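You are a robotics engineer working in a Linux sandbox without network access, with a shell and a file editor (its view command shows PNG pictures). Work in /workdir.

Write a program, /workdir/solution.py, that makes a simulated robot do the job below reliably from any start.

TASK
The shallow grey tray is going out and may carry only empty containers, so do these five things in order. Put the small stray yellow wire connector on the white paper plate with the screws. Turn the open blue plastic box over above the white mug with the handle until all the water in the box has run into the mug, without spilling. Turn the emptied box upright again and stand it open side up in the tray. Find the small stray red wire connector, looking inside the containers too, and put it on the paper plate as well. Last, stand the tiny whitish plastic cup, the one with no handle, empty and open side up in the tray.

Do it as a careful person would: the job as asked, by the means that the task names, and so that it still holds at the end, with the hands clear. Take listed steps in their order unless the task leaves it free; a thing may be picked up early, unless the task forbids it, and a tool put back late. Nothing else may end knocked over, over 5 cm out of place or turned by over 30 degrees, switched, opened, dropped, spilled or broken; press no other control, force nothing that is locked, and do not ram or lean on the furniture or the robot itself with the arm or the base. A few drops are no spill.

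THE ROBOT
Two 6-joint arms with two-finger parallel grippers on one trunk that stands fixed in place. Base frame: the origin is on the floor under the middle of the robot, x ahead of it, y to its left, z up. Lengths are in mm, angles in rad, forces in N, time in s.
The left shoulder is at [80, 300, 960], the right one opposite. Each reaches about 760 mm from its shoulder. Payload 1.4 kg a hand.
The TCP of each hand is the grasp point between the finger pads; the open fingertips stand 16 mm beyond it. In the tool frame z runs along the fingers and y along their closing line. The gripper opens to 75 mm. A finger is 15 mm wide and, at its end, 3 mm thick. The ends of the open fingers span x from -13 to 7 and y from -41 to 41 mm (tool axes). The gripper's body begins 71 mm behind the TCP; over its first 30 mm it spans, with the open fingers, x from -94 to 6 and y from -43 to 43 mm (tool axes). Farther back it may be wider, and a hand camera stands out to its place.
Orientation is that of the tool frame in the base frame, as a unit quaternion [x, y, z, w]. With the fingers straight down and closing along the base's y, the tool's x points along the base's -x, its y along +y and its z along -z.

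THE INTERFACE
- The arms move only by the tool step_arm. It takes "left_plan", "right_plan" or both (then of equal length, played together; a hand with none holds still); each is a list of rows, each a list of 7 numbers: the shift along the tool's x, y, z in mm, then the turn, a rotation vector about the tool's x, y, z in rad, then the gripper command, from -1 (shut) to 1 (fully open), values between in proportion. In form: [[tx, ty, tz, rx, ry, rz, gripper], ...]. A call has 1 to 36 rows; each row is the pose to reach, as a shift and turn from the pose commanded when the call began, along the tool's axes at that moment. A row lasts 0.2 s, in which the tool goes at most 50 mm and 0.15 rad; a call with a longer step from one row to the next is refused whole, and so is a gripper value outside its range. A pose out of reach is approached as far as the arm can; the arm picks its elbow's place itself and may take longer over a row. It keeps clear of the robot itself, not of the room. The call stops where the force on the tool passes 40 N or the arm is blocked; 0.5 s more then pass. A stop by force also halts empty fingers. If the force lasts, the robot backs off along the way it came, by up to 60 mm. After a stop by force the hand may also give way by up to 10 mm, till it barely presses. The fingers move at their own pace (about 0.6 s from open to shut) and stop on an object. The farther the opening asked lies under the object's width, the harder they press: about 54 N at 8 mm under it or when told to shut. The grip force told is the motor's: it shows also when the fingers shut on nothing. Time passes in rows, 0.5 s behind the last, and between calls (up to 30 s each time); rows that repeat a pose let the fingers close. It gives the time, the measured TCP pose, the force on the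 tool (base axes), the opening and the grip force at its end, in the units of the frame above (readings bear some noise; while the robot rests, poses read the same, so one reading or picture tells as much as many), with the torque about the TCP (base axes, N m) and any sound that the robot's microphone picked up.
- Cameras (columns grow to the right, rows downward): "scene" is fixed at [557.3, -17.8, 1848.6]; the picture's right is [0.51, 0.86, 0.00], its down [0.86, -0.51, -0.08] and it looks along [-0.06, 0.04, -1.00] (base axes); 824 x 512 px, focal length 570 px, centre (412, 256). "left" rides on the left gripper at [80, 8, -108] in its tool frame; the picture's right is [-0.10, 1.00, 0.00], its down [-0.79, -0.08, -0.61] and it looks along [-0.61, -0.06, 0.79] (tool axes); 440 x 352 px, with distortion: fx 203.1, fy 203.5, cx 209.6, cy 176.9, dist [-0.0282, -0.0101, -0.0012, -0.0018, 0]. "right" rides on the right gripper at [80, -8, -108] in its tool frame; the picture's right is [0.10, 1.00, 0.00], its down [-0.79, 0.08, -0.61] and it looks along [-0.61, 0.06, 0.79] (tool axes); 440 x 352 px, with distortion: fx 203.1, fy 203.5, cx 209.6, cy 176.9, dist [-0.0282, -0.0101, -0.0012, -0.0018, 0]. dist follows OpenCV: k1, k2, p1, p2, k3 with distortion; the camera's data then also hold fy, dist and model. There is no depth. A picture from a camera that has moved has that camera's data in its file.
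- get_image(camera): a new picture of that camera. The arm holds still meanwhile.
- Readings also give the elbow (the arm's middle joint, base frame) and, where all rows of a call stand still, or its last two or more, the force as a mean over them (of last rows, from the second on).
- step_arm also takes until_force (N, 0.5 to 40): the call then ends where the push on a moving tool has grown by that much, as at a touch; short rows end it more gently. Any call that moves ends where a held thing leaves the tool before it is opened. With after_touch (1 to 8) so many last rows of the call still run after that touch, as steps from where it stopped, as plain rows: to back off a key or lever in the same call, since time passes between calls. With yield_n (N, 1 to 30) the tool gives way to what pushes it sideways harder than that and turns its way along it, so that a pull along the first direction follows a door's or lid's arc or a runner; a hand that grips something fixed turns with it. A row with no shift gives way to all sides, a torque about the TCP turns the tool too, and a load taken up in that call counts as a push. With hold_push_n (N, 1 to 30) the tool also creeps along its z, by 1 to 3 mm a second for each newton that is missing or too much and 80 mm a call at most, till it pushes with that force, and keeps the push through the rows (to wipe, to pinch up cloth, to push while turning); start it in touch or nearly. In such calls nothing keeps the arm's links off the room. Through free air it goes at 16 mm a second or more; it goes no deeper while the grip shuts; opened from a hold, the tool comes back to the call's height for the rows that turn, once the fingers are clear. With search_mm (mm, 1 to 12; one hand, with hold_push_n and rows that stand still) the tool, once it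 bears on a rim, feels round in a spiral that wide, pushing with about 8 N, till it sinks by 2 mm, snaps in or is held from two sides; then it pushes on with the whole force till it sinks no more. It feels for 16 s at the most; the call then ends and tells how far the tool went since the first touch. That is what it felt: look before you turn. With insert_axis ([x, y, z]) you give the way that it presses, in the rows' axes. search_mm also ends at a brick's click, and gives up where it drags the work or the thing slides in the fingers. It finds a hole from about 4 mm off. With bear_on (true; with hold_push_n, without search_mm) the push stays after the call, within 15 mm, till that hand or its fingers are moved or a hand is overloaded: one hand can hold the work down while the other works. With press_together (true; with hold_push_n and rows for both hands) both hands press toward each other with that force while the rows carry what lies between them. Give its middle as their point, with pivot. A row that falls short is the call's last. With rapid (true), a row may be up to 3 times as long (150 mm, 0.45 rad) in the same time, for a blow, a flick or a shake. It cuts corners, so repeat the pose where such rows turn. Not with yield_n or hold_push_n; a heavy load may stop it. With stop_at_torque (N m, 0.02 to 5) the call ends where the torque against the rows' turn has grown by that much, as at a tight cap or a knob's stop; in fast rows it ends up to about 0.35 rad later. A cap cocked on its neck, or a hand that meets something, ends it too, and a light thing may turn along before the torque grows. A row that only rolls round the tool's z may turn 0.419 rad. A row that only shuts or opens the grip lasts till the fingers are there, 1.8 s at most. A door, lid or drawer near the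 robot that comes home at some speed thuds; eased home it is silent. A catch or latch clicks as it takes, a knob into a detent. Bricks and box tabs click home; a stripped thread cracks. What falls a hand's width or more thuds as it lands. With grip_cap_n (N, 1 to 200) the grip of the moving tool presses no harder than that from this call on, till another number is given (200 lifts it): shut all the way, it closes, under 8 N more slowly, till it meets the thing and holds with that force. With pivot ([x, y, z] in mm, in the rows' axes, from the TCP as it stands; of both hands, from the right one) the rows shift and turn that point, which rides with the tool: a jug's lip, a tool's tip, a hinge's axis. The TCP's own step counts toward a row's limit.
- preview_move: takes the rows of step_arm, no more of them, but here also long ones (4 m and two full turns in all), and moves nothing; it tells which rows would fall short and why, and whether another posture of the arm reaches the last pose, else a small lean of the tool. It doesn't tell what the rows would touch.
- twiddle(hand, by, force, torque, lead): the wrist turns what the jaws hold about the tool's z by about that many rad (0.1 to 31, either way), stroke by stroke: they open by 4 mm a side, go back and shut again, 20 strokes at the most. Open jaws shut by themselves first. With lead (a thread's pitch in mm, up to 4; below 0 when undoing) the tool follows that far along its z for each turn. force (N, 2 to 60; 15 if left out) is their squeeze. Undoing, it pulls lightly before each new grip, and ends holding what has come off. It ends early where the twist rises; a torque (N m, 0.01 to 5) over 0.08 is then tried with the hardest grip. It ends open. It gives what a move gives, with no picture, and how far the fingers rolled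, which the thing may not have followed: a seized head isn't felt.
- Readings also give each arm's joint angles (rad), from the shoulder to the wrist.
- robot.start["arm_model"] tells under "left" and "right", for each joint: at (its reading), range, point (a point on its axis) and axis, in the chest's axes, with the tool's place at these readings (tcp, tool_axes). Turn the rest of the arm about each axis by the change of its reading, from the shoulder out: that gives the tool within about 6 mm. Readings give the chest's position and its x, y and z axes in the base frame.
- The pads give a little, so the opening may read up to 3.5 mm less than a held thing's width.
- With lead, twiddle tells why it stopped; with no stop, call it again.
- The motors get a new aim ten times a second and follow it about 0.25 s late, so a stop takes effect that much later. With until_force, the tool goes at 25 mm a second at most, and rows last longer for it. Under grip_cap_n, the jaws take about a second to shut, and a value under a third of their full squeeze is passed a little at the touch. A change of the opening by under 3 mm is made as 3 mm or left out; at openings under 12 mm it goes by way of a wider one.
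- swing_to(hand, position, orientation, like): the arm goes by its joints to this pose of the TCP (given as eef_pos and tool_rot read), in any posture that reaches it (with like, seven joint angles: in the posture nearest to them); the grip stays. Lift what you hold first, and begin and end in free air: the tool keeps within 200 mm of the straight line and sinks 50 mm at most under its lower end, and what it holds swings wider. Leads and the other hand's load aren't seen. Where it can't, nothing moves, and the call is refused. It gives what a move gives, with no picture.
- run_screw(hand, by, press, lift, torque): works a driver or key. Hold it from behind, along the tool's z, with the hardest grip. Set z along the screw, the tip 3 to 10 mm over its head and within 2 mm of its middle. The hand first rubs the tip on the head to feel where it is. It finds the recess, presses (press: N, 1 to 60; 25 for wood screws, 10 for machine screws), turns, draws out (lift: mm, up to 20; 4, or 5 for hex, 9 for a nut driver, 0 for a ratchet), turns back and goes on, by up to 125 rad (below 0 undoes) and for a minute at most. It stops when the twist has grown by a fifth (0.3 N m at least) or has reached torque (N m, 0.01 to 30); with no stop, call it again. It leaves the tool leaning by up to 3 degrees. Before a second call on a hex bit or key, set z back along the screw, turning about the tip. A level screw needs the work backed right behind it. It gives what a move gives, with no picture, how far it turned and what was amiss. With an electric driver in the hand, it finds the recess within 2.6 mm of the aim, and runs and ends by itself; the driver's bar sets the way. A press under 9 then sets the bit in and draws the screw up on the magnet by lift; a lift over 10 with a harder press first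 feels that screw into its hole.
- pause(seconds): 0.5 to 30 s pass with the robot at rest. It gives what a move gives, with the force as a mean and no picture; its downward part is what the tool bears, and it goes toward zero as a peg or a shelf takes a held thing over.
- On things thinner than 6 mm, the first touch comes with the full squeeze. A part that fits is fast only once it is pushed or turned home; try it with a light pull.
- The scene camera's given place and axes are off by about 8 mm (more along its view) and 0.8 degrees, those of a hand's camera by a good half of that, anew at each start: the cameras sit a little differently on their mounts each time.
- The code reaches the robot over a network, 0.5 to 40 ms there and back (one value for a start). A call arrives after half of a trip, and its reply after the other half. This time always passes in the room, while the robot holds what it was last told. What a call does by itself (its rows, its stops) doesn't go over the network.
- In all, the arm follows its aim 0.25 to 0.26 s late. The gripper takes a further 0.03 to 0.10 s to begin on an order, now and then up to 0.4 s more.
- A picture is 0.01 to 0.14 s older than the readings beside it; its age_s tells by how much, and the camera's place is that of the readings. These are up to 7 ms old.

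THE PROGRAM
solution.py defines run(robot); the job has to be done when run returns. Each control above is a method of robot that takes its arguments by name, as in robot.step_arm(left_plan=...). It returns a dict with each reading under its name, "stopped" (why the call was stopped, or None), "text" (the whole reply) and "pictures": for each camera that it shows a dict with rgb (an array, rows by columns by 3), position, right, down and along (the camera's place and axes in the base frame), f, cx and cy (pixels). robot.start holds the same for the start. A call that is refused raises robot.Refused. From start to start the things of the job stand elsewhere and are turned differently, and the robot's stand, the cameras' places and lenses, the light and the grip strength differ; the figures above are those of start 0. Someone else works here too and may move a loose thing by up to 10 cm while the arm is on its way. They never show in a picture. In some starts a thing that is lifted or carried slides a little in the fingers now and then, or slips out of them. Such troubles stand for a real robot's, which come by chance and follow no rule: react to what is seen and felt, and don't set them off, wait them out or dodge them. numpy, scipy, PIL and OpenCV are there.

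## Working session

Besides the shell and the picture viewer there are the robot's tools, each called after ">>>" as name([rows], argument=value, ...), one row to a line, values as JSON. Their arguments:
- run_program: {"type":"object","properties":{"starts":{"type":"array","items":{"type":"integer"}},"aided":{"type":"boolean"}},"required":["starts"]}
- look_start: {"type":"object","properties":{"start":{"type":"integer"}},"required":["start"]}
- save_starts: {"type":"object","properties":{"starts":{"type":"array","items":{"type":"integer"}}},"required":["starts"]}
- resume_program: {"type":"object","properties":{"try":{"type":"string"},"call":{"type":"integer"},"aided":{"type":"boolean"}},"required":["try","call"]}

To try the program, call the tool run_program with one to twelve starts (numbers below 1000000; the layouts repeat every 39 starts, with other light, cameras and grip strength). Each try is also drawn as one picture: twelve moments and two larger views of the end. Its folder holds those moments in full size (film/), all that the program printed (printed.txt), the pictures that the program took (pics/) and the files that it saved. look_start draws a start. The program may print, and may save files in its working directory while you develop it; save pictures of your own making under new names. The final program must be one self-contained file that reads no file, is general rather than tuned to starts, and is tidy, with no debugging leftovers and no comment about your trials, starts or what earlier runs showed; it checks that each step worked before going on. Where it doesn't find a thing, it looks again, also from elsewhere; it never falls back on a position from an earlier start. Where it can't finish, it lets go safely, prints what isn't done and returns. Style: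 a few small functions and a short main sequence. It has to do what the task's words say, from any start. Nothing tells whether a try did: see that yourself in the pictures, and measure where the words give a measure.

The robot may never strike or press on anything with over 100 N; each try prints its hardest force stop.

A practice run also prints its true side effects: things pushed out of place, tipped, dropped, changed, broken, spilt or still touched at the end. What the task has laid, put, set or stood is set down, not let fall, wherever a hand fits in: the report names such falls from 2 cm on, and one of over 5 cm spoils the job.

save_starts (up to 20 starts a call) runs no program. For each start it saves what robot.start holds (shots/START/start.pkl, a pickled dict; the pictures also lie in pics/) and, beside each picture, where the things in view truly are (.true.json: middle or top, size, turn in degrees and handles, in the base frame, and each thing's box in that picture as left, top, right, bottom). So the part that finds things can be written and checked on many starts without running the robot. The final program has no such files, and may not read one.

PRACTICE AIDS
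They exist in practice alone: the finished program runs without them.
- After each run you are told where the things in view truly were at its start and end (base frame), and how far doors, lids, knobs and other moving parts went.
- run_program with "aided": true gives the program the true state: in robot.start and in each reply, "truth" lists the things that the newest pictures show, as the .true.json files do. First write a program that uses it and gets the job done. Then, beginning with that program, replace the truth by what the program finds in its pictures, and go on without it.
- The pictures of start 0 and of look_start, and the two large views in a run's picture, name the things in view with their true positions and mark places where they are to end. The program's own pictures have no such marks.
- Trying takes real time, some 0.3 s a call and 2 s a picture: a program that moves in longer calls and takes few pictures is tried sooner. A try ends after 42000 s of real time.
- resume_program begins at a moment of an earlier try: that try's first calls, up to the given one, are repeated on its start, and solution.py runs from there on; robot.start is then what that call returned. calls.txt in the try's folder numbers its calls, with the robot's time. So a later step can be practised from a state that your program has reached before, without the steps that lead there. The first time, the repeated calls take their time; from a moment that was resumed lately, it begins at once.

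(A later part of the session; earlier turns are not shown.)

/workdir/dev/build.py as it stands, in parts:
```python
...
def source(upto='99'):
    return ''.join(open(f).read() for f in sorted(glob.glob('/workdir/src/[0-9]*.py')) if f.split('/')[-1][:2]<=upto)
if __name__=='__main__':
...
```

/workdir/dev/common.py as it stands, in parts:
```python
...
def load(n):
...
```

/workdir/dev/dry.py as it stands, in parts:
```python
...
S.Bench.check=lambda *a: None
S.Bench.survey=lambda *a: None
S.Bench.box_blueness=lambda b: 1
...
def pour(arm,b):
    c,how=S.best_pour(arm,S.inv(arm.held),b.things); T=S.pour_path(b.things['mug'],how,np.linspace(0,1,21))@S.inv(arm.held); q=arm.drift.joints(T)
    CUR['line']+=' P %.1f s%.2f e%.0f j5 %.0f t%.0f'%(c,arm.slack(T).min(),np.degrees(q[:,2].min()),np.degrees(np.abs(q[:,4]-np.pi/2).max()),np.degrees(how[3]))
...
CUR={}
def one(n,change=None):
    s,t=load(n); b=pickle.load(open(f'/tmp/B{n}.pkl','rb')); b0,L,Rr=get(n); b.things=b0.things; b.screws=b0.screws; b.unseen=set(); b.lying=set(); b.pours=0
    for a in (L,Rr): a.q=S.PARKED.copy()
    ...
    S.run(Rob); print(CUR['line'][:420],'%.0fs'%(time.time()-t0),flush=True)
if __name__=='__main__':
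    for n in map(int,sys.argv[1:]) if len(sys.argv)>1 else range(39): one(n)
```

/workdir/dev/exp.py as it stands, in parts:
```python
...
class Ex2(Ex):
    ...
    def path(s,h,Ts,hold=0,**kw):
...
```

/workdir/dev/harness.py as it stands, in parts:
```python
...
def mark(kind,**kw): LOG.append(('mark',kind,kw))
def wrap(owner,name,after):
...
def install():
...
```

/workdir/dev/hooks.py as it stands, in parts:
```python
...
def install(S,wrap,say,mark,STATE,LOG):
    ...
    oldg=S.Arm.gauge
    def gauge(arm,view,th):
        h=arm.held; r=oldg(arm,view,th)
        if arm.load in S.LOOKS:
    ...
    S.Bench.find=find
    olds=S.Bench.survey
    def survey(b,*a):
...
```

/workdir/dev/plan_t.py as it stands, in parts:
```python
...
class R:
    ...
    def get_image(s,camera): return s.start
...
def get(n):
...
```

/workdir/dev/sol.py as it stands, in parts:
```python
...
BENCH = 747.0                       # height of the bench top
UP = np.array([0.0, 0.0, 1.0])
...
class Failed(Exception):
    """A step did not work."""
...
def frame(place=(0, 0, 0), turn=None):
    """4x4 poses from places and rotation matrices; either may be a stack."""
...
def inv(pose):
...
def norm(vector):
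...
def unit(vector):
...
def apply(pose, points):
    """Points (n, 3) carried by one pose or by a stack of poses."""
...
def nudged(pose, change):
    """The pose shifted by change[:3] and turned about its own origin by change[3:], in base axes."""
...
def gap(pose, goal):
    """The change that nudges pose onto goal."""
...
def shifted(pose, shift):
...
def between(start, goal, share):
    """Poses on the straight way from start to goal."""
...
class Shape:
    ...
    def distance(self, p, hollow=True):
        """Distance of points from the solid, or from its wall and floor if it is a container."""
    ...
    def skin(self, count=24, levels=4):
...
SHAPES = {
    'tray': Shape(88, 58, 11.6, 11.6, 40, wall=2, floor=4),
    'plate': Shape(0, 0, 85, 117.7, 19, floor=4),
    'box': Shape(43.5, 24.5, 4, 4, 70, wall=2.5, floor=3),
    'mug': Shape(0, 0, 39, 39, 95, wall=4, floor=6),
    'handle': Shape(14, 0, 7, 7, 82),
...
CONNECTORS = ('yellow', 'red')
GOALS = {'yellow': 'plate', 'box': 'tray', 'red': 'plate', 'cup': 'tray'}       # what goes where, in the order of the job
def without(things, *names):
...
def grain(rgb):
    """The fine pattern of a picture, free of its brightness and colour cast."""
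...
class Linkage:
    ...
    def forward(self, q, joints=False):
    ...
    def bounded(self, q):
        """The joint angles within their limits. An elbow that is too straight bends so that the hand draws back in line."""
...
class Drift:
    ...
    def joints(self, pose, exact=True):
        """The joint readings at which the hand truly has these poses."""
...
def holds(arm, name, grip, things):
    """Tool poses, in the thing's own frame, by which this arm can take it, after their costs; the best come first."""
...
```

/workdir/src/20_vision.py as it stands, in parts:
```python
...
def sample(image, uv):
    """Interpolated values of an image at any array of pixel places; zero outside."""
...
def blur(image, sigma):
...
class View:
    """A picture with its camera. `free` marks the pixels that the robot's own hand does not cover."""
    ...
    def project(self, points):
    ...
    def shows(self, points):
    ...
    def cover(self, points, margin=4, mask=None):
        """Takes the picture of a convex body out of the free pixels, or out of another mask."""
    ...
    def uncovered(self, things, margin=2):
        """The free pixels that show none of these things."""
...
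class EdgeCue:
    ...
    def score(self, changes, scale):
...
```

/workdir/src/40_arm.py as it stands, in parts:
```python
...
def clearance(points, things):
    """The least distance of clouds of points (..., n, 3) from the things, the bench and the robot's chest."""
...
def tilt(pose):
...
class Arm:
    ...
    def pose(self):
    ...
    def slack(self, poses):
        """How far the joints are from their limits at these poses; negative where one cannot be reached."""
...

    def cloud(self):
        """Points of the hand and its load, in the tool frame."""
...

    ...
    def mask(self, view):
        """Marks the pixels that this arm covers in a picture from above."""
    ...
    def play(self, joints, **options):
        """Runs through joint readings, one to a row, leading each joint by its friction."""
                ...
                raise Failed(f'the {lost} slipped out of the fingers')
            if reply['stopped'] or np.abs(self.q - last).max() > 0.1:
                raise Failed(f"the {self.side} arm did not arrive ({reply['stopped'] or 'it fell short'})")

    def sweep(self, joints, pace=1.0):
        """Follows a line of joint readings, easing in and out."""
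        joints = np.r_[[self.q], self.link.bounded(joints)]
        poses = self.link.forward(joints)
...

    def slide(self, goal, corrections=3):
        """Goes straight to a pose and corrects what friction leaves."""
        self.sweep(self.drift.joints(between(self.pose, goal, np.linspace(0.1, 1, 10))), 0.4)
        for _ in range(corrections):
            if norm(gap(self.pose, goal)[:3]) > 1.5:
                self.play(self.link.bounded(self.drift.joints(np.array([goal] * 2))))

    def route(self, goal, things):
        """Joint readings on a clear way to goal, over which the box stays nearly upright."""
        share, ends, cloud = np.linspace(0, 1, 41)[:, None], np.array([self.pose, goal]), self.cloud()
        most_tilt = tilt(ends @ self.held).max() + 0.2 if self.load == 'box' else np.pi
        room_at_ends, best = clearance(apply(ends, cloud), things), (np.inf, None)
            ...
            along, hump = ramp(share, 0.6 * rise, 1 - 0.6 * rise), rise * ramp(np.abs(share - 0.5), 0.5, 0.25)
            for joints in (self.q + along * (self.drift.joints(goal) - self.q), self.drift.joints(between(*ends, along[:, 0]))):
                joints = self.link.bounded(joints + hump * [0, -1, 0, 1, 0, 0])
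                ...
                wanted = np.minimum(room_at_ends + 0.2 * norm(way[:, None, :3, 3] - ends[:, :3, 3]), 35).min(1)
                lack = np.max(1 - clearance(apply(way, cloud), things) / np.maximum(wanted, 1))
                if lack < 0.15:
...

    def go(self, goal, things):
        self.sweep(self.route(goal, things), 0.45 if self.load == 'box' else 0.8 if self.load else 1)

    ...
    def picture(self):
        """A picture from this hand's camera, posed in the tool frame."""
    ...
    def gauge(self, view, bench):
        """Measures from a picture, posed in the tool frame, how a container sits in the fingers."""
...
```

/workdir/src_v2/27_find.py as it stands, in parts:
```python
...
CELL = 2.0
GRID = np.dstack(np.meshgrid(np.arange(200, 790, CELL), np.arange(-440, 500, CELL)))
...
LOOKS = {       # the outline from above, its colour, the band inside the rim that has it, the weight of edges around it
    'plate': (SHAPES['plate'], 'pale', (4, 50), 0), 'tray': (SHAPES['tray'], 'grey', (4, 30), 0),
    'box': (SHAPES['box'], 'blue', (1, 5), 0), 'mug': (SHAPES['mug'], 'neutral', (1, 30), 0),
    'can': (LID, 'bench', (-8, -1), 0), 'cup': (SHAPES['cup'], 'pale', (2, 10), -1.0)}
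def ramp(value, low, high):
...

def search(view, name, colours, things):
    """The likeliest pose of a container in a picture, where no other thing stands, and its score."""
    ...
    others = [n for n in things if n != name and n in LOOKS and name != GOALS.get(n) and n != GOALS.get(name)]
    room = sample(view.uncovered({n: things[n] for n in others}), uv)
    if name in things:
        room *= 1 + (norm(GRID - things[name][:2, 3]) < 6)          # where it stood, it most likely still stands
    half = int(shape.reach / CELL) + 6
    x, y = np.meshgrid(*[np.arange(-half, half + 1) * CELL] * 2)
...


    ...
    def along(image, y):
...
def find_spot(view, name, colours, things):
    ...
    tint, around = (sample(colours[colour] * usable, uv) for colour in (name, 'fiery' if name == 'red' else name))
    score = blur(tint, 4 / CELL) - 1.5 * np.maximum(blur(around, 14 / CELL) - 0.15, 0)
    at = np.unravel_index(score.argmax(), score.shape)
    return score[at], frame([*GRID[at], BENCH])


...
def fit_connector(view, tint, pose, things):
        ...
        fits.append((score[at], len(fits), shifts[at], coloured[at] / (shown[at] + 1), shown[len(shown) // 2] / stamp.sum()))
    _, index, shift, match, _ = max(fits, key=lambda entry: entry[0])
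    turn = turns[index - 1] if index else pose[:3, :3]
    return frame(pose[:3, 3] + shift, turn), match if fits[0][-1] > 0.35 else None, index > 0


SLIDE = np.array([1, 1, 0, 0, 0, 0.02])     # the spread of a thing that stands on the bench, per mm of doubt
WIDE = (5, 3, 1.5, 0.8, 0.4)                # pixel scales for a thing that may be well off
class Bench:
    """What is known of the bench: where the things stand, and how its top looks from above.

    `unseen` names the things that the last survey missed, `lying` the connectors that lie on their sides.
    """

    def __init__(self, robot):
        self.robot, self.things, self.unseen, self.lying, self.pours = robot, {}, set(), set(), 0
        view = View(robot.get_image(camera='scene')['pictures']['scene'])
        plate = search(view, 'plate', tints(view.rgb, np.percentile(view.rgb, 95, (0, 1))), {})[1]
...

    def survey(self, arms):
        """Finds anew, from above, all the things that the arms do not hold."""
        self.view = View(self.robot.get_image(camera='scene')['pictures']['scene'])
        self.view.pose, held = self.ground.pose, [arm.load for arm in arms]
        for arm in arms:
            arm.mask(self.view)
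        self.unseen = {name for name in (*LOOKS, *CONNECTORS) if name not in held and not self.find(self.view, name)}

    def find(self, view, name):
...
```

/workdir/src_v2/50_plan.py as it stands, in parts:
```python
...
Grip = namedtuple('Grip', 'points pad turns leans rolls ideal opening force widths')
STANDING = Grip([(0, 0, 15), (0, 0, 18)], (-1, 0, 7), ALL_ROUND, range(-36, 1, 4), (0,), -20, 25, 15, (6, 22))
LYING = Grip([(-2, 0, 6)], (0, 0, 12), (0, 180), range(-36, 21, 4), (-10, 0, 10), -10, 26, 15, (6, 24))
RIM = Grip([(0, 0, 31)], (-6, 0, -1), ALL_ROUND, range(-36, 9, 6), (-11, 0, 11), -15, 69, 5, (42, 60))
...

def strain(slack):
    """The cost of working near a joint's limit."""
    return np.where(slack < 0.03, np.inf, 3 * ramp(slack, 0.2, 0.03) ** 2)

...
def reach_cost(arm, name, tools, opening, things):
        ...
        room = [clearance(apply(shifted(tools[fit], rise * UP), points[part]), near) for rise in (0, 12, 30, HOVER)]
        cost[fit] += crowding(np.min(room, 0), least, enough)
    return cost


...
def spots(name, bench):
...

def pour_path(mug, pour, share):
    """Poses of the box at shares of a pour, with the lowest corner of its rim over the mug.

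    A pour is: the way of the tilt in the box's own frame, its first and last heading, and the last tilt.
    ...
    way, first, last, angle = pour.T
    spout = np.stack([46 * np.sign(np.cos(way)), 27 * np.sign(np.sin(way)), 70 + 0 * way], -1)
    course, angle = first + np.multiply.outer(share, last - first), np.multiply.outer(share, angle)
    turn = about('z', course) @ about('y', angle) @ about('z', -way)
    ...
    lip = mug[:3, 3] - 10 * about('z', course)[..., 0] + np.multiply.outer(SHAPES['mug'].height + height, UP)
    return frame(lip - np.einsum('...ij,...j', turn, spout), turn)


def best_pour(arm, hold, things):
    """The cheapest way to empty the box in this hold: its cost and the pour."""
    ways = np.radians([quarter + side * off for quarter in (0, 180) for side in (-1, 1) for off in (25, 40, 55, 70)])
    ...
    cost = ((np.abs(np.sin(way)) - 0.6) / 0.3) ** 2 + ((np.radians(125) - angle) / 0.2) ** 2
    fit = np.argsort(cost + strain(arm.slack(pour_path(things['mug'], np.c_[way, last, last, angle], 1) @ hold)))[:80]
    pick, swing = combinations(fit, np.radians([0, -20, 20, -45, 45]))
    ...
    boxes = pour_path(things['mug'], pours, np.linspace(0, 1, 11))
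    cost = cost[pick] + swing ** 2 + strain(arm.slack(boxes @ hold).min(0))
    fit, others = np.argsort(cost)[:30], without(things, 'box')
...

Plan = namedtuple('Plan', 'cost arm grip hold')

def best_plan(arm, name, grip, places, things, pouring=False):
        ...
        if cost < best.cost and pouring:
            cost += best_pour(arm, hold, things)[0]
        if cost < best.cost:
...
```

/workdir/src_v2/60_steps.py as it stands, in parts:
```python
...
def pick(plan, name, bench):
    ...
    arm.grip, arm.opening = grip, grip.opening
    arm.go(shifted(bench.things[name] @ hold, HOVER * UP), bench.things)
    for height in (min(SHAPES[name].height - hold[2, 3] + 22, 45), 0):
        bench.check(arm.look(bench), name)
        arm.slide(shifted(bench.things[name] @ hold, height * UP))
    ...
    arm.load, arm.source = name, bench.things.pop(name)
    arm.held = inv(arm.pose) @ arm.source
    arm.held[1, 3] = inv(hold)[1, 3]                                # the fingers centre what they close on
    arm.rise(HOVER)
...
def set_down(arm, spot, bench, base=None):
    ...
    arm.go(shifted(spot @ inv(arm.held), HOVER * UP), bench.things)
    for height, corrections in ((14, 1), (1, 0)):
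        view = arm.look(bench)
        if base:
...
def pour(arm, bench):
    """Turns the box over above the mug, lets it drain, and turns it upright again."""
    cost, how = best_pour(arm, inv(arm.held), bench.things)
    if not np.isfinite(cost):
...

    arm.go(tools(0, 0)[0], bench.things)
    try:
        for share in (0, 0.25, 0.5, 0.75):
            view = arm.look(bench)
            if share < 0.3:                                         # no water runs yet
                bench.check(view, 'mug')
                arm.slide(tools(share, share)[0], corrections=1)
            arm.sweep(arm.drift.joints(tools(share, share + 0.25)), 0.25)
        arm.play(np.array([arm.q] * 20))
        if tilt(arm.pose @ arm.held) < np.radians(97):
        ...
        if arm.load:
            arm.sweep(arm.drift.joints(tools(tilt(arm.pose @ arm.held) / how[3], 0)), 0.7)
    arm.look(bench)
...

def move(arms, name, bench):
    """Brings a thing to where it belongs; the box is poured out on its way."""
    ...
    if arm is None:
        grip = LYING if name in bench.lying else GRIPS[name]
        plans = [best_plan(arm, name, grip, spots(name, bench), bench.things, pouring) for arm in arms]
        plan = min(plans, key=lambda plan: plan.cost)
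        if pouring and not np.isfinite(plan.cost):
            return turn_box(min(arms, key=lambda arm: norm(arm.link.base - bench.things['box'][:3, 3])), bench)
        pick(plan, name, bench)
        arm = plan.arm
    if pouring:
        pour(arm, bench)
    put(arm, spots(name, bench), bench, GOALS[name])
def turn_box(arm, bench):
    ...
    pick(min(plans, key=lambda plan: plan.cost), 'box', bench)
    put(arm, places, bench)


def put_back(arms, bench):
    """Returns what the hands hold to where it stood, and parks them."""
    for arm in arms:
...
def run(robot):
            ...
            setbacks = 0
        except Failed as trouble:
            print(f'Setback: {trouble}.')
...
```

```bash
cd /workdir; python3 - <<'E'
def sub(p,*pairs):
    p='/workdir/src/'+p; s=open(p).read()
    for a,b in zip(pairs[::2],pairs[1::2]):
        assert s.count(a)==1,(p,a,s.count(a)); s=s.replace(a,b)
    open(p,'w').write(s)
sub('40_arm.py',
'''    def cloud(self):''','''    def solve(self, poses, point=np.zeros((1, 3))):
        """Joint readings for poses. Where a joint is at its limit the tool turns amiss, but this point of it keeps its place."""
        aim = poses
        for _ in range(4):
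            q = self.link.bounded(self.drift.joints(aim))
            aim = shifted(aim, (apply(poses, point) - apply(self.drift.pose(q), point))[..., 0, :])
        return q

    def cloud(self):''',
'''            if reply['stopped'] or np.abs(self.q - last).max() > 0.1:
''','''            short = gap(self.read, self.link.forward(last))
            if reply['stopped'] or norm(short[:3]) > 30 or norm(short[3:]) > 0.17:
''',
"joints = np.r_[[self.q], self.link.bounded(joints)]","joints = np.r_[[self.q], joints]",
"self.sweep(self.drift.joints(between(self.pose, goal, np.linspace(0.1, 1, 10))), 0.4)","self.sweep(self.solve(between(self.pose, goal, np.linspace(0.1, 1, 10))), 0.4)",
"self.play(self.link.bounded(self.drift.joints(np.array([goal] * 2))))","self.play(self.solve(np.array([goal] * 2)))",
'''        share, ends, cloud = np.linspace(0, 1, 41)[:, None], np.array([self.pose, goal]), self.cloud()
''','''        share, last, cloud = np.linspace(0, 1, 41)[:, None], self.solve(goal), self.cloud()
        ends = self.drift.pose(np.array([self.q, last]))
''',
"(self.q + along * (self.drift.joints(goal) - self.q), self.drift.joints(between(*ends, along[:, 0])))","(self.q + along * (last - self.q), self.solve(between(*ends, along[:, 0])))",
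"lack = np.max(1 - clearance(apply(way, cloud), things) / np.maximum(wanted, 1))","lack = np.max((wanted - clearance(apply(way, cloud), things)) / np.maximum(wanted, 8))")
sub('27_find.py',
'''    _, index, shift, match, _ = max(fits, key=lambda entry: entry[0])
    turn = turns[index - 1] if index else pose[:3, :3]
    return frame(pose[:3, 3] + shift, turn), match if fits[0][-1] > 0.35 else None, index > 0
''','''    _, index, shift, match, _ = max(fits, key=lambda entry: entry[0])
    turn, shown, away = turns[index - 1] if index else pose[:3, :3], fits[0][-1], unit((pose[:3, 3] - view.eye) * [1, 1, 0])
    if not index and abs(shift @ away) < 10:                        # with its foot hidden, its distance shows poorly
        shift = shift - away * (shift @ away) * ramp(shown, 1, 0.85)
    return frame(pose[:3, 3] + shift, turn), match if shown > 0.35 else None, index > 0
''',
'''    score = blur(tint, 4 / CELL) - 1.5 * np.maximum(blur(around, 14 / CELL) - 0.15, 0)
    at = np.unravel_index(score.argmax(), score.shape)
''','''    score = blur(tint, 4 / CELL) - 1.5 * np.maximum(blur(around, 14 / CELL) - 0.15, 0)
    at = np.unravel_index(np.argmax(score * likelihood(name, things)), score.shape)
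''',
'''    room = sample(view.uncovered({n: things[n] for n in others}), uv)
    if name in things:
        room *= 1 + (norm(GRID - things[name][:2, 3]) < 6)          # where it stood, it most likely still stands
''','''    room = sample(view.uncovered({n: things[n] for n in others}), uv) * likelihood(name, things)
''',
'''def search(view, name, colours, things):''','''def likelihood(name, things):
    """Weights for the grid's cells: where a thing stood, it most likely still stands."""
    return 1 + (norm(GRID - things[name][:2, 3]) < 8) if name in things else 1


def search(view, name, colours, things):''',
'''    `unseen` names the things that the last survey missed, `lying` the connectors that lie on their sides.
    """
''','''    `unseen` names the things that the last survey missed, `lying` the connectors that lie on their sides, `restless`
    the things that `watch` has told of. `pours` and `turns` count what has been done with the box.
    """
''',
'''        self.robot, self.things, self.unseen, self.lying, self.pours = robot, {}, set(), set(), 0
''','''        self.robot, self.things, self.pours, self.turns = robot, {}, 0, 0
        self.unseen, self.lying, self.restless = set(), set(), set()
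''',
'''    def survey(self, arms):
        """Finds anew, from above, all the things that the arms do not hold."""
        self.view = View(self.robot.get_image(camera='scene')['pictures']['scene'])
        self.view.pose, held = self.ground.pose, [arm.load for arm in arms]
        for arm in arms:
            arm.mask(self.view)
        self.unseen = {name for name in (*LOOKS, *CONNECTORS) if name not in held and not self.find(self.view, name)}
''','''    def from_above(self, arms):
        view = View(self.robot.get_image(camera='scene')['pictures']['scene'])
        view.pose = self.ground.pose
        for arm in arms:
            arm.mask(view)
        return view

    def survey(self, arms):
        """Finds anew, from above, all the things that the arms do not hold."""
        self.view, held = self.from_above(arms), [arm.load for arm in arms]
        self.unseen = {name for name in (*LOOKS, *CONNECTORS) if name not in held and not self.find(self.view, name)}

    def sameness(self, view, name):
        """How much (0 to 1) of a container's pattern at the last survey is still there; None if too little shows."""
        region = self.view.free - self.view.uncovered({name: self.things[name]})
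        then, now = (grain(picture.rgb)[region > 0] for picture in (self.view, view))
        shown = view.free[region > 0][:, None] * then
        return np.sum(shown * now) / np.sum(shown * then) if np.sum(shown * then) > 0.25 * np.sum(then * then) else None

    def watch(self, arm):
        """Fails if a container that shows from above, beside this arm, has left its place since the last survey."""
        view = self.from_above([arm])
        for name in set(LOOKS) & set(self.things) - self.unseen - self.restless:
            sameness = self.sameness(view, name)
            if sameness is not None and sameness < 0.45:
                self.restless.add(name)
                raise Failed(f'the {name} seems to have moved')
''')
sub('50_plan.py',
'''def pour_path(mug, pour, share):
    """Poses of the box at shares of a pour, with the lowest corner of its rim over the mug.
''','''def spout(way):
    """The corner of the box's rim that is lowest when it tilts this way."""
    return np.stack([46 * np.sign(np.cos(way)), 27 * np.sign(np.sin(way)), 70 + 0 * way], -1)


def pour_path(mug, pour, share):
    """Poses of the box at shares of a pour, with its spout over the mug.
''',
'''    spout = np.stack([46 * np.sign(np.cos(way)), 27 * np.sign(np.sin(way)), 70 + 0 * way], -1)
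''','',
"turn, spout), turn)","turn, spout(way)), turn)",
'''def best_pour(arm, hold, things):
    """The cheapest way to empty the box in this hold: its cost and the pour."""''','''def best_pour(arm, hold, things, reserve):
    """The cheapest way to empty the box in this hold with this reserve (rad) in the joints: its cost and the pour."""''',
"strain(arm.slack(pour_path(things['mug'], np.c_[way, last, last, angle], 1) @ hold))","strain(arm.slack(pour_path(things['mug'], np.c_[way, last, last, angle], 1) @ hold), reserve)",
"strain(arm.slack(boxes @ hold).min(0))","strain(arm.slack(boxes @ hold).min(0), reserve)",
"best_pour(arm, hold, things)[0]","best_pour(arm, hold, things, 0.04)[0]",
'''def strain(slack):
    """The cost of working near a joint's limit."""
    return np.where(slack < 0.03, np.inf, 3 * ramp(slack, 0.2, 0.03) ** 2)''','''def strain(slack, least=0.01):
    """The cost of working near a joint's limit."""
    return np.where(slack < least, np.inf, 4 * ramp(slack, 0.18, 0) ** 2)''')
sub('60_steps.py',
'''    arm.go(shifted(bench.things[name] @ hold, HOVER * UP), bench.things)
''','''    arm.go(shifted(bench.things[name] @ hold, HOVER * UP), bench.things)
    bench.watch(arm)
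''',
'''    arm.held = inv(arm.pose) @ arm.source
''','''    bench.view.cover(apply(arm.source, SHAPES[name].skin()), 2)
    arm.held = inv(arm.pose) @ arm.source
''',
'''    for height, corrections in ((14, 1), (1, 0)):
''','''    bench.watch(arm)
    for height, corrections in ((14, 1), (1, 0)):
''',
"best_pour(arm, inv(arm.held), bench.things)","best_pour(arm, inv(arm.held), bench.things, 0)",
'''    arm.go(tools(0, 0)[0], bench.things)
    try:
''','''    def turn(start, end, pace):
        arm.sweep(arm.solve(tools(start, end), apply(arm.held, spout(how[:1]))), pace)

    arm.go(tools(0, 0)[0], bench.things)
    bench.watch(arm)
    try:
''',
'''                bench.check(view, 'mug')
''','''                bench.check(view, 'mug')
                if arm.slack(tools(share, 1)).min() < -0.03:
                    raise Failed('the rest of the pour is out of reach')
''',
"arm.sweep(arm.drift.joints(tools(share, share + 0.25)), 0.25)","turn(share, share + 0.25, 0.25)",
"arm.sweep(arm.drift.joints(tools(tilt(arm.pose @ arm.held) / how[3], 0)), 0.7)","turn(tilt(arm.pose @ arm.held) / how[3], 0, 0.7)",
'''        plans = [best_plan(arm, name, grip, spots(name, bench), bench.things, pouring) for arm in arms]
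        plan = min(plans, key=lambda plan: plan.cost)
        if pouring and not np.isfinite(plan.cost):
            return turn_box(min(arms, key=lambda arm: norm(arm.link.base - bench.things['box'][:3, 3])), bench)
''','''        near, far = sorted(arms, key=lambda arm: norm(arm.link.base - bench.things[name][:3, 3]))
        plans = [best_plan(arm, name, grip, spots(name, bench), bench.things, pouring) for arm in (near, far)]
        plan = plans[int(plans[1].cost + 3 < plans[0].cost)]
        if pouring and plan.cost > 9 + 20 * bench.turns:
            return turn_box(near, bench)
''',
'''    put(arm, places, bench)


def put_back''','''    put(arm, places, bench)
    bench.turns += 1


def put_back''',
"except Failed as trouble:","except (Failed, robot.Refused) as trouble:")
E
cd dev; python3 - <<'E'
s=open('dry.py').read()
s=s.replace("S.inv(arm.held),b.things);","S.inv(arm.held),b.things,0);").replace("b.pours=0","b.pours=b.turns=0; b.view=b.ground").replace("S.Bench.survey=","S.Bench.watch=S.Bench.survey=")
open('dry.py','w').write(s)
s=open('hooks.py').read()
s=s.replace("""    def gauge(arm,view,th):
        h=arm.held; r=oldg(arm,view,th)""","""    def gauge(arm,view,th):
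        h=arm.held; r=oldg(arm,view,th)""")
s=s.replace("    olds=S.Bench.survey","""    wrap(S.Bench,'sameness',lambda r,b,view,name: STATE['same'].append(name[:3]+' '+f2(r)))
    oldw=S.Bench.watch
    def watch(b,arm):
        STATE['same']=[]
        try: return oldw(b,arm)
        finally: say(' watch',', '.join(sorted(STATE['same']))); mark('watch',n=STATE.get('n'),side=arm.side,q=arm.q,tool=arm.pose,load=arm.load,held=arm.held,width=arm.width,things=dict(b.things),cam=b.ground.pose)
    S.Bench.watch=watch
    olds=S.Bench.survey""")
open('hooks.py','w').write(s)
E
python3 build.py; export OMP_NUM_THREADS=1 OPENBLAS_NUM_THREADS=1; (python3 dry.py $(seq 0 19) > /tmp/d1.txt 2>&1 &  python3 dry.py $(seq 20 38) > /tmp/d2.txt 2>&1; wait); cat /tmp/d1.txt /tmp/d2.txt | grep -v "zzz" | awk 'length($0)>118 || /Err/ || / L 1\.0/ || /^ ?(5|6|14|7) /'
```

```text
 1 | y R 1.2 l-36 s0.66 | bW L 1.7 l-25 s0.27 | b L 3.6 l-50 s0.85 P 2.3 s0.07 e48 j5 69 t115 | r R 2.5 l-28 s0.39 | c R 0.5 l6 s0.21 7s
 2 | y R 2.6 l-36 s0.31 | bW L 1.9 l-25 s0.33 | b L 2.8 l-50 s0.99 P 1.7 s0.12 e62 j5 72 t115 | r R 4.7 l-36 s0.69 | c R 0.5 l-30 s0.62 6s
 5 | y R 1.7 l-36 s0.43 | b L 1.9 l-50 s0.64 P 0.9 s0.21 e69 j5 67 t115 | r R 3.3 l-36 s0.68 | c R 1.2 l0 s0.34 6s
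 6 | y R 2.0 l-36 s0.44 | b L 1.9 l-50 s0.56 P 0.9 s0.19 e62 j5 68 t115 | r R 3.1 l-36 s0.48 | c R 1.2 l0 s0.34 6s
 7 | y R 0.6 l-36 s0.66 | b L 4.3 l-40 s0.75 P 3.2 s0.18 e61 j5 64 t105 | r R 1.7 l-24 s0.52 | c R 0.4 l0 s0.33 8s
14 | y R 0.6 l-36 s0.74 | b L 7.2 l-50 s0.57 P 4.7 s0.06 e46 j5 72 t115 | r R 1.9 l-28 s0.57 | c R 0.4 l0 s0.33 8s
27 | y R 2.4 l-36 s0.40 | bW L 5.0 l-45 s0.29 | b L 2.8 l-50 s0.93 P 1.9 s0.11 e65 j5 73 t115 | r R 4.9 l-36 s0.72 | c R 0.5 l-30 s0.59 6s
37 | y R 0.6 l-36 s0.42 | bW L 1.1 l-15 s0.36 | b L 2.0 l-50 s0.78 P 0.9 s0.15 e58 j5 70 t115 | r R 1.7 l-24 s0.58 | c R 0.5 l6 s0.39 8s
```

```bash
cd /workdir/dev; cat > dry2.py <<'E'
from dry import *
def mover(seed,which):
    rg=np.random.default_rng(seed)
    def change(b):
        th=b.things; group={'cup':['cup','red'],'mug':['mug','handle'],'plate':['plate']}.get(which,[which])
        for _ in range(200):
            d=rg.uniform(30,100); a=rg.uniform(0,7); sh=np.array([d*np.cos(a),d*np.sin(a),0])
            new={g:shifted(th[g],sh) for g in group}; ok=True
            for g in group:
                P=apply(new[g],SHAPES[g].skin(40,3))
                for o in without(th,*group):
                    if SHAPES[o].distance(apply(inv(th[o]),P),hollow=False).min()<15: ok=False
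                P[:,2]=BENCH
                if sample(b.top.astype(np.float32),b.ground.project(P)).mean()<0.97 or P[:,0].min()<270: ok=False
            if ok: th.update(new); CUR['line']+=' %s(%.0f,%.0f)'%(which,*new[which][:2,3]); return
    return change
if __name__=='__main__':
    for k in range(int(sys.argv[1]),int(sys.argv[2])):
        one(k%39,mover(k,['yellow','box','cup','mug','tray','plate','can'][k%7]))
E
export OMP_NUM_THREADS=1 OPENBLAS_NUM_THREADS=1; (python3 dry2.py 0 56 > /tmp/d1.txt 2>&1 &  python3 dry2.py 56 112 > /tmp/d2.txt 2>&1; wait); cat /tmp/d1.txt /tmp/d2.txt | grep -c .;  cat /tmp/d1.txt /tmp/d2.txt | grep '!\|<\|Err' | sed 's/ l-\?[0-9]* s[0-9.]*//g' | cut -c1-230
```

```text
112
 0 yellow(521,82) | y R 5.0 <room 32/6 ends 163 6> | b L 2.6 P 1.3 s0.13 e55 j5 67 t115 | r R 2.2 | c R 0.7 4s
 6 can(376,-71) | y R 1.8 | b L 1.9 P 0.9 s0.19 e62 j5 68 t115 | r R 4.1 | c R 1.2 <room 34/8 ends 8 37> 5s
 7 yellow(475,128) | y R 8.5 <room 30/8 ends 163 8> | b L 4.2 P 3.2 s0.18 e61 j5 64 t105 | r R 1.7 | c R 0.4 5s
34 can(387,-204) | y R 0.4 | b L 3.7 P 1.6 s0.11 e53 j5 59 t115 !there is no clear way for the left h P 1.6 s0.11 e53 j5 59 t115 !there is no clear way for the left h | b L 3.6 P 3.2 s0.19 e63 j5 69 t105 | r R 1.3 | c R 0.0 12s
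35 yellow(507,94) | y R 6.3 <room 33/0 ends 164 0> | b L 4.9 P 3.6 s0.18 e61 j5 67 t105 | r R 2.3 | c R 0.6 5s
38 yellow(545,129) | y L inf !there is no way to take the yellow. | y L inf !there is no way to take the yellow. | y L inf !there is no way to take the yellow. | y L inf !there is no way to take the yellow. | y L inf !there is no 
27 yellow(587,80) | y L inf !there is no way to take the yellow. | y L inf !there is no way to take the yellow. | y L inf !there is no way to take the yellow. | y L inf !there is no way to take the yellow. | y L inf !there is no w
```

```bash
cd /workdir/dev; cat > t.py <<'E'
from dry2 import *
old=S.Arm.route
def route(arm,goal,th):
    try: return old(arm,goal,th)
    except S.Failed:
        last=arm.solve(goal); print('from',np.degrees(arm.q),'to',np.degrees(last),arm.pose[:3,3],goal[:3,3])
        sh=np.linspace(0,1,11)[:,None]; w=arm.drift.pose(arm.q+sh*(last-arm.q)); print(np.degrees(tilt(w@arm.held)),clearance(apply(w,arm.cloud()),th))
        j=arm.solve(between(arm.pose,goal,sh[:,0])); w=arm.drift.pose(j); print(np.degrees(j),np.degrees(tilt(w@arm.held)),clearance(apply(w,arm.cloud()),th)); print({k:v[:2,3] for k,v in th.items()}); raise SystemExit
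S.Arm.route=route
for k in range(0,35): 
    if k==34: one(k%39,mover(k,'can'))
E
python3 t.py; for k in 38 105; do python3 - <<E
from dry2 import *
k=$k; s,t=load(k%39); b=pickle.load(open(f'/tmp/B{k%39}.pkl','rb')); b0,L,Rr=get(k%39); b.things=b0.things; CUR['line']=''; mover(k,'yellow')(b); y=b.things['yellow']
print({n:round(float(SHAPES[n].distance(apply(inv(p),y[None,:3,3]+[0,0,15]),False)[0])) for n,p in b.things.items()})
for leans,rolls in ((range(-36,1,4),(0,)),(range(-52,21,4),(0,)),(range(-52,21,4),(-20,-10,0,10,20))):
    g=STANDING._replace(leans=leans,rolls=rolls); t0=time.time(); print([[round(h[0],1) for h in holds(a,'yellow',g,b.things)[:2]] for a in (L,Rr)],time.time()-t0)
E
done
```

```text
34 can(387,-204) | y R 0.4 l-24 s0.63 | b L 3.7 l-40 s0.18 P 3.2 s0.19 e63 j5 69 t105 | r R 1.3 l-32 s0.37 | c R 0.0 l-18 s0.40 10s
{'plate': 164, 'box': 153, 'mug': 46, 'handle': 104, 'tray': 23, 'cup': 311, 'can': 267, 'yellow': -5, 'red': 331}
[[np.float64(1.2), np.float64(1.5)], []] 0.09594106674194336
[[np.float64(0.8), np.float64(1.0)], [np.float64(7.3), np.float64(7.5)]] 0.16360163688659668
[[np.float64(0.8), np.float64(1.0)], [np.float64(7.2), np.float64(7.7)]] 0.9716870784759521
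{'plate': 105, 'box': 147, 'mug': 22, 'handle': 46, 'tray': 22, 'cup': 300, 'can': 241, 'yellow': -5, 'red': 319}
[[], []] 0.02681112289428711
[[], []] 0.05401015281677246
[[np.float64(6.0), np.float64(6.2)], []] 0.4114527702331543
```

```bash
cd /workdir/dev; sed -i 's/^for k in range(0,35): /for k in range(12):/; s/    if k==34: one(k%39,mover(k,.can.))/    one(34,mover(34,"can"))/' t.py; python3 t.py | cut -c1-200
```

```text
34 can(387,-204) | y R 0.4 l-24 s0.63 | b L 3.7 l-40 s0.18 P 3.2 s0.19 e63 j5 69 t105 | r R 1.3 l-32 s0.37 | c R 0.0 l-18 s0.40 10s
from [ 3.1 50.1 71.1 68.4 61.4 70.6] to [  43.7   53.7   52.9   64.3  118.7 -108.6] [468.8 161.7 859. ] [523.8  17.4 909. ]
[ 0.  10.1 18.5 24.7 28.6 29.8 28.4 24.4 18.2  9.9  0. ] [42.7 43.  32.9 22.9 13.2  4.4  0.   0.2  0.   0.  20. ]
[[   3.1   50.1   71.1   68.4   61.4   70.7]
 [   4.3   41.9   84.3   54.8   60.    88. ]
 [   6.6   34.5   96.    41.3   61.1  106.8]
 [   9.8   29.6  103.1   30.3   64.8  115.7]
 [  13.3   26.9  106.3   23.2   71.   115.7]
 [  17.3   25.3  107.1   19.6   78.9  115.7]
 [  32.7   25.3  105.    19.8   93.3 -115.7]
 [  36.4   29.1   98.8   24.4  101.9 -115.7]
 [  39.5   34.5   89.2   32.9  109.4 -115.7]
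 [  41.9   41.8   75.7   45.5  115.1 -115.7]
 [  43.7   53.7   52.9   64.3  118.7 -108.6]] [ 0.   0.   0.   4.9 13.7 21.8 28.3 21.  13.3  5.1  0. ] [42.7 24.1  6.6  0.   0.2  0.   0.1  0.   4.4 12.6 20. ]
{'plate': array([ 574., -157.]), 'mug': array([550.6,  71.4]), 'handle': array([590.2,  31.8]), 'tray': array([389.,   7.]), 'cup': array([ 264., -196.]), 'can': array([ 386.8, -204.4]), 'red': array(
```

```bash
cd /workdir; cat > dev/ed.py <<'E'
def sub(p,*pairs):
    p='/workdir/src/'+p; s=open(p).read()
    for a,b in zip(pairs[::2],pairs[1::2]):
        assert s.count(a)==1,(p,a,s.count(a)); s=s.replace(a,b)
    open(p,'w').write(s)
def cut(p,a,b,new):
    p='/workdir/src/'+p; s=open(p).read(); i=s.index(a); j=s.index(b,i) if b else len(s); open(p,'w').write(s[:i]+new+s[j:])
E
cd dev; python3 - <<'E'
from ed import *
cut('40_arm.py','    def route(self, goal, things):','    def go(self','''    def way(self, last, rise):
        """Joint readings from here to last, with the shoulder raised by an angle on the way and the load kept upright."""
        share = np.linspace(0, 1, 41)[:, None]
        along, hump = ramp(share, 0.6 * rise, 1 - 0.6 * rise), rise * ramp(np.abs(share - 0.5), 0.5, 0.25)
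        joints = self.q + along * (last - self.q)
        if self.load:
            poses = self.drift.pose(joints)
            up = (poses @ self.held)[:, :3, 2]
            joints = self.solve(nudged(poses, np.c_[0 * up, np.cross(up, up[0] + along * (up[-1] - up[0]))]))
        return self.link.bounded(joints + hump * [0, -1, 0, 1, 0, 0])

    def route(self, goal, things):
        """The lowest way to goal that is clear, and over which the box cannot spill."""
        last, cloud, best = self.solve(goal), self.cloud(), (np.inf, None)
        for rise in (0, 0.08, 0.16, 0.25, 0.35):
            joints = self.way(last, rise)
            poses = self.drift.pose(joints)
            tilts = tilt(poses @ self.held) if self.load == 'box' else np.zeros(1)
            if np.abs(np.diff(joints, axis=0)).max() > 0.3 or tilts.max() > max(tilts[0], tilts[-1]) + 0.2:
                continue
            room, from_ends = clearance(apply(poses, cloud), things), norm(poses[:, None, :3, 3] - poses[[0, -1], :3, 3])
            wanted = np.minimum(room[[0, -1]] + 0.2 * from_ends, 35).min(1)
            lack = np.max((wanted - room) / np.maximum(wanted, 8))
            if lack < 0.15:
                return joints
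            best = min(best, (lack, joints), key=lambda entry: entry[0])
        if best[0] > 0.5:
            raise Failed(f'there is no clear way for the {self.side} hand')
        return best[1]

''')
sub('50_plan.py','ALL_ROUND, range(-36, 1, 4), (0,), -20','ALL_ROUND, range(-48, 9, 4), (-14, 0, 14), -20',
'''        cost[fit] += crowding(np.min(room, 0), least, enough)
''','''        cost[fit] += crowding(np.min(room, 0), least, enough)
    cost[fit] += crowding(clearance(apply(shifted(tools[fit], HOVER * UP), points), things), 7, 20)
''')
E
python3 build.py; export OMP_NUM_THREADS=1 OPENBLAS_NUM_THREADS=1; (python3 dry2.py 0 56 > /tmp/d1.txt 2>&1 &  python3 dry2.py 56 112 > /tmp/d2.txt 2>&1; wait); cat /tmp/d1.txt /tmp/d2.txt | grep -c .;  cat /tmp/d1.txt /tmp/d2.txt | grep '!\|<\|Err' | sed 's/ l-\?[0-9]* s[0-9.]*//g' | cut -c1-200
```

```text
Still running in the background as job /tmp/bash_jobs.1000/a5deacfefb92 (pid 4910).
```

```bash
cd /workdir/dev; export OMP_NUM_THREADS=1 OPENBLAS_NUM_THREADS=1; (python3 dry.py $(seq 0 19) > /tmp/d1.txt 2>&1 &  python3 dry.py $(seq 20 38) > /tmp/d2.txt 2>&1; wait); cat /tmp/d1.txt /tmp/d2.txt | sed 's/ s0\.[0-9]*//g; s/ e[0-9]* j5 [0-9]*//' | awk 'NR%3==0 || /!|<|Err/'
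```

```text
 2 | y R 1.9 l-40 | bW L 1.8 l-25 | b L 2.8 l-50 P 1.7 t115 | r R 4.7 l-40 | c R 0.4 l-30 31s
 5 | y L 2.4 l-44 | b L 1.9 l-50 P 0.9 t115 | r R 2.6 l-32 | c R 1.2 l0 21s
 6 | y L 2.2 l-44 | b L 1.9 l-50 P 0.9 t115 | r R 2.8 l-32 <room 13/5 ends 164 5> | c R 1.1 l0 19s
 8 | y R 0.8 l-44 | b L 3.2 l-50 P 1.9 t115 | r R 2.1 l-28 | c R 0.6 l6 13s
11 | y R 1.9 l-40 | b L 3.5 l-50 P 2.5 t115 | r R 4.5 l-40 | c R 0.4 l-30 13s
12 | y L 1.4 l-44 | b L 1.8 l-50 P 0.8 t115 | r R 1.8 l-28 <room 33/5 ends 164 5> | c R 0.5 l6 12s
14 | y L 1.3 l-44 | b L 7.3 l-50 P 4.7 t115 | r R 2.0 l-36 | c R 0.4 l6 13s
17 | y R 0.8 l-44 | b L 3.3 l-50 P 2.4 t115 | r R 2.0 l-32 | c R 0.7 l6 14s
11 box(599,273) | y R 1.8 l-40 | b L 3.5 l-50 P 2.5 t115 | r R 4.6 l-40 | c R 0.4 l-30 17s
14 tray(398,85) | y L 1.8 l-44 | b L 3.7 l-50 P 2.1 t115 | r R 1.9 l-28 <room 33/5 ends 163 5> | c R 0.8 l0 26s
20 | y L 2.2 l-44 | b L 1.9 l-50 P 0.9 t115 | r R 2.4 l-32 | c R 1.2 l0 27s
23 | y L 1.3 l-44 | b L 1.9 l-50 P 0.9 t115 | r R 2.0 l-36 | c R 0.5 l6 26s
26 | y L 1.4 l-44 | b L 3.9 l-50 P 1.3 t115 | r R 1.5 l-24 | c R 0.4 l0 18s
29 | y L 1.3 l-44 | b L 1.9 l-50 P 1.0 t115 | r R 2.0 l-36 | c R 0.4 l0 13s
32 | y L 1.3 l-44 | b L 2.1 l-50 P 1.1 t115 | r R 2.0 l-24 | c R 0.4 l0 12s
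35 | y R 0.8 l-44 | b L 5.0 l-40 P 4.0 t105 | r R 1.9 l-32 | c R 0.5 l6 13s
38 | y L 2.1 l-44 | b L 1.9 l-50 P 0.9 t115 | r R 2.7 l-32 | c R 1.2 l0 12s
27 yellow(587,80) | y L inf !there is no way to take the yellow. | y L inf !there is no way to take the yellow. | y L inf !there is no way to take the yellow. | y L inf !there is no way to take the yellow. | y L inf !there is no way to take the yellow. | y L inf !there is no way to take the yellow. | y L inf !there is no way to take the yellow. | y L inf !there is no way to take the yellow. | y L inf !there is no way 8s
28 box(453,274) | y L 1.0 l-44 | b L 1.9 l-50 P 0.8 t115 | r R 0.8 l-28 | c R 1.3 l0 27s
31 tray(386,27) | y L 1.4 l-44 | b L 1.9 l-50 P 0.9 t115 | r R 1.9 l-24 | c R 0.3 l0 22s
```

```bash
cd /workdir/dev; pgrep -fa dry; python3 - <<'E'
from ed import *
sub('50_plan.py','ALL_ROUND, range(-48, 9, 4), (-14, 0, 14), -20, 25, 15, (6, 22))\n','''ALL_ROUND, range(-36, 1, 4), (0,), -20, 25, 15, (6, 22))
''',
'''Plan = namedtuple(''','''def loosened(grip):
    """The grip with more leans and rolls to choose from, for a thing in a tight place."""
    return grip._replace(leans=range(-54, 25, 6), rolls=(-24, -12, 0, 12, 24))


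Plan = namedtuple(''')
cut('60_steps.py',"        grip = LYING if","    if pouring:\n        pour(",'''        plan = choose(arms, name, bench, pouring)
        if pouring and plan.cost > 9 + 20 * bench.turns:
            return turn_box(plan.arm, bench)
        pick(plan, name, bench)
        arm = plan.arm
''')
sub('60_steps.py','''def move(arms, name, bench):''','''def choose(arms, name, bench, pouring):
    """The plan for a thing's trip. The arm that is nearer to it all takes it, unless the other does much better."""
    stops = np.array([bench.things[name][:3, 3], bench.things[GOALS[name]][:3, 3]])
    arms = sorted(arms, key=lambda arm: norm(stops - arm.link.base).sum())
    grip, places = LYING if name in bench.lying else GRIPS[name], spots(name, bench)
    for grip in [grip] if name == 'box' else [grip, loosened(grip)]:
        near, far = (best_plan(arm, name, grip, places, bench.things, pouring) for arm in arms)
        plan = far if far.cost + 3 < near.cost else near
        if plan.cost < 9:
            break
    return plan


def move(arms, name, bench):''')
E
python3 build.py; export OMP_NUM_THREADS=1 OPENBLAS_NUM_THREADS=1; (timeout 500 python3 dry.py $(seq 0 19) > /tmp/e1.txt 2>&1 & timeout 500 python3 dry.py $(seq 20 38) > /tmp/e2.txt 2>&1; wait); cat /tmp/e1.txt /tmp/e2.txt | wc -l; cat /tmp/e1.txt /tmp/e2.txt | sed 's/ s0\.[0-9]*//g; s/ e[0-9]* j5 [0-9]*//' | awk 'NR%6==0 || /!|<|Err|y L|c L|r L|b R/' | cut -c1-160
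```

```text
39
 5 | y R 1.7 l-36 | b L 1.9 l-50 P 0.9 t115 | r R 3.3 l-36 | c R 1.2 l0 5s
11 | y R 2.5 l-36 | b L 3.5 l-50 P 2.5 t115 | r R 4.9 l-36 | c R 0.5 l-30 5s
17 | y R 1.2 l-36 | b L 3.4 l-50 P 2.4 t115 | r R 2.2 l-28 | c R 0.6 l6 7s
23 | y R 0.6 l-36 | b L 1.8 l-50 P 0.9 t115 | r R 2.0 l-28 | c R 0.4 l0 8s
29 | y R 0.6 l-36 | b L 1.9 l-50 P 1.0 t115 | r R 2.2 l-24 | c R 0.4 l6 8s
35 | y R 1.2 l-36 | b L 4.9 l-40 P 3.6 t105 | r R 2.3 l-28 | c R 0.5 l6 7s
```

```bash
cd /workdir; cat solution.py; python3 -c "
import sys; sys.path.insert(0,'dev'); import harness; harness.install(); print('ok')"
```

```text
import sys; sys.path.insert(0,'/workdir/dev')
from harness import run
ok
```

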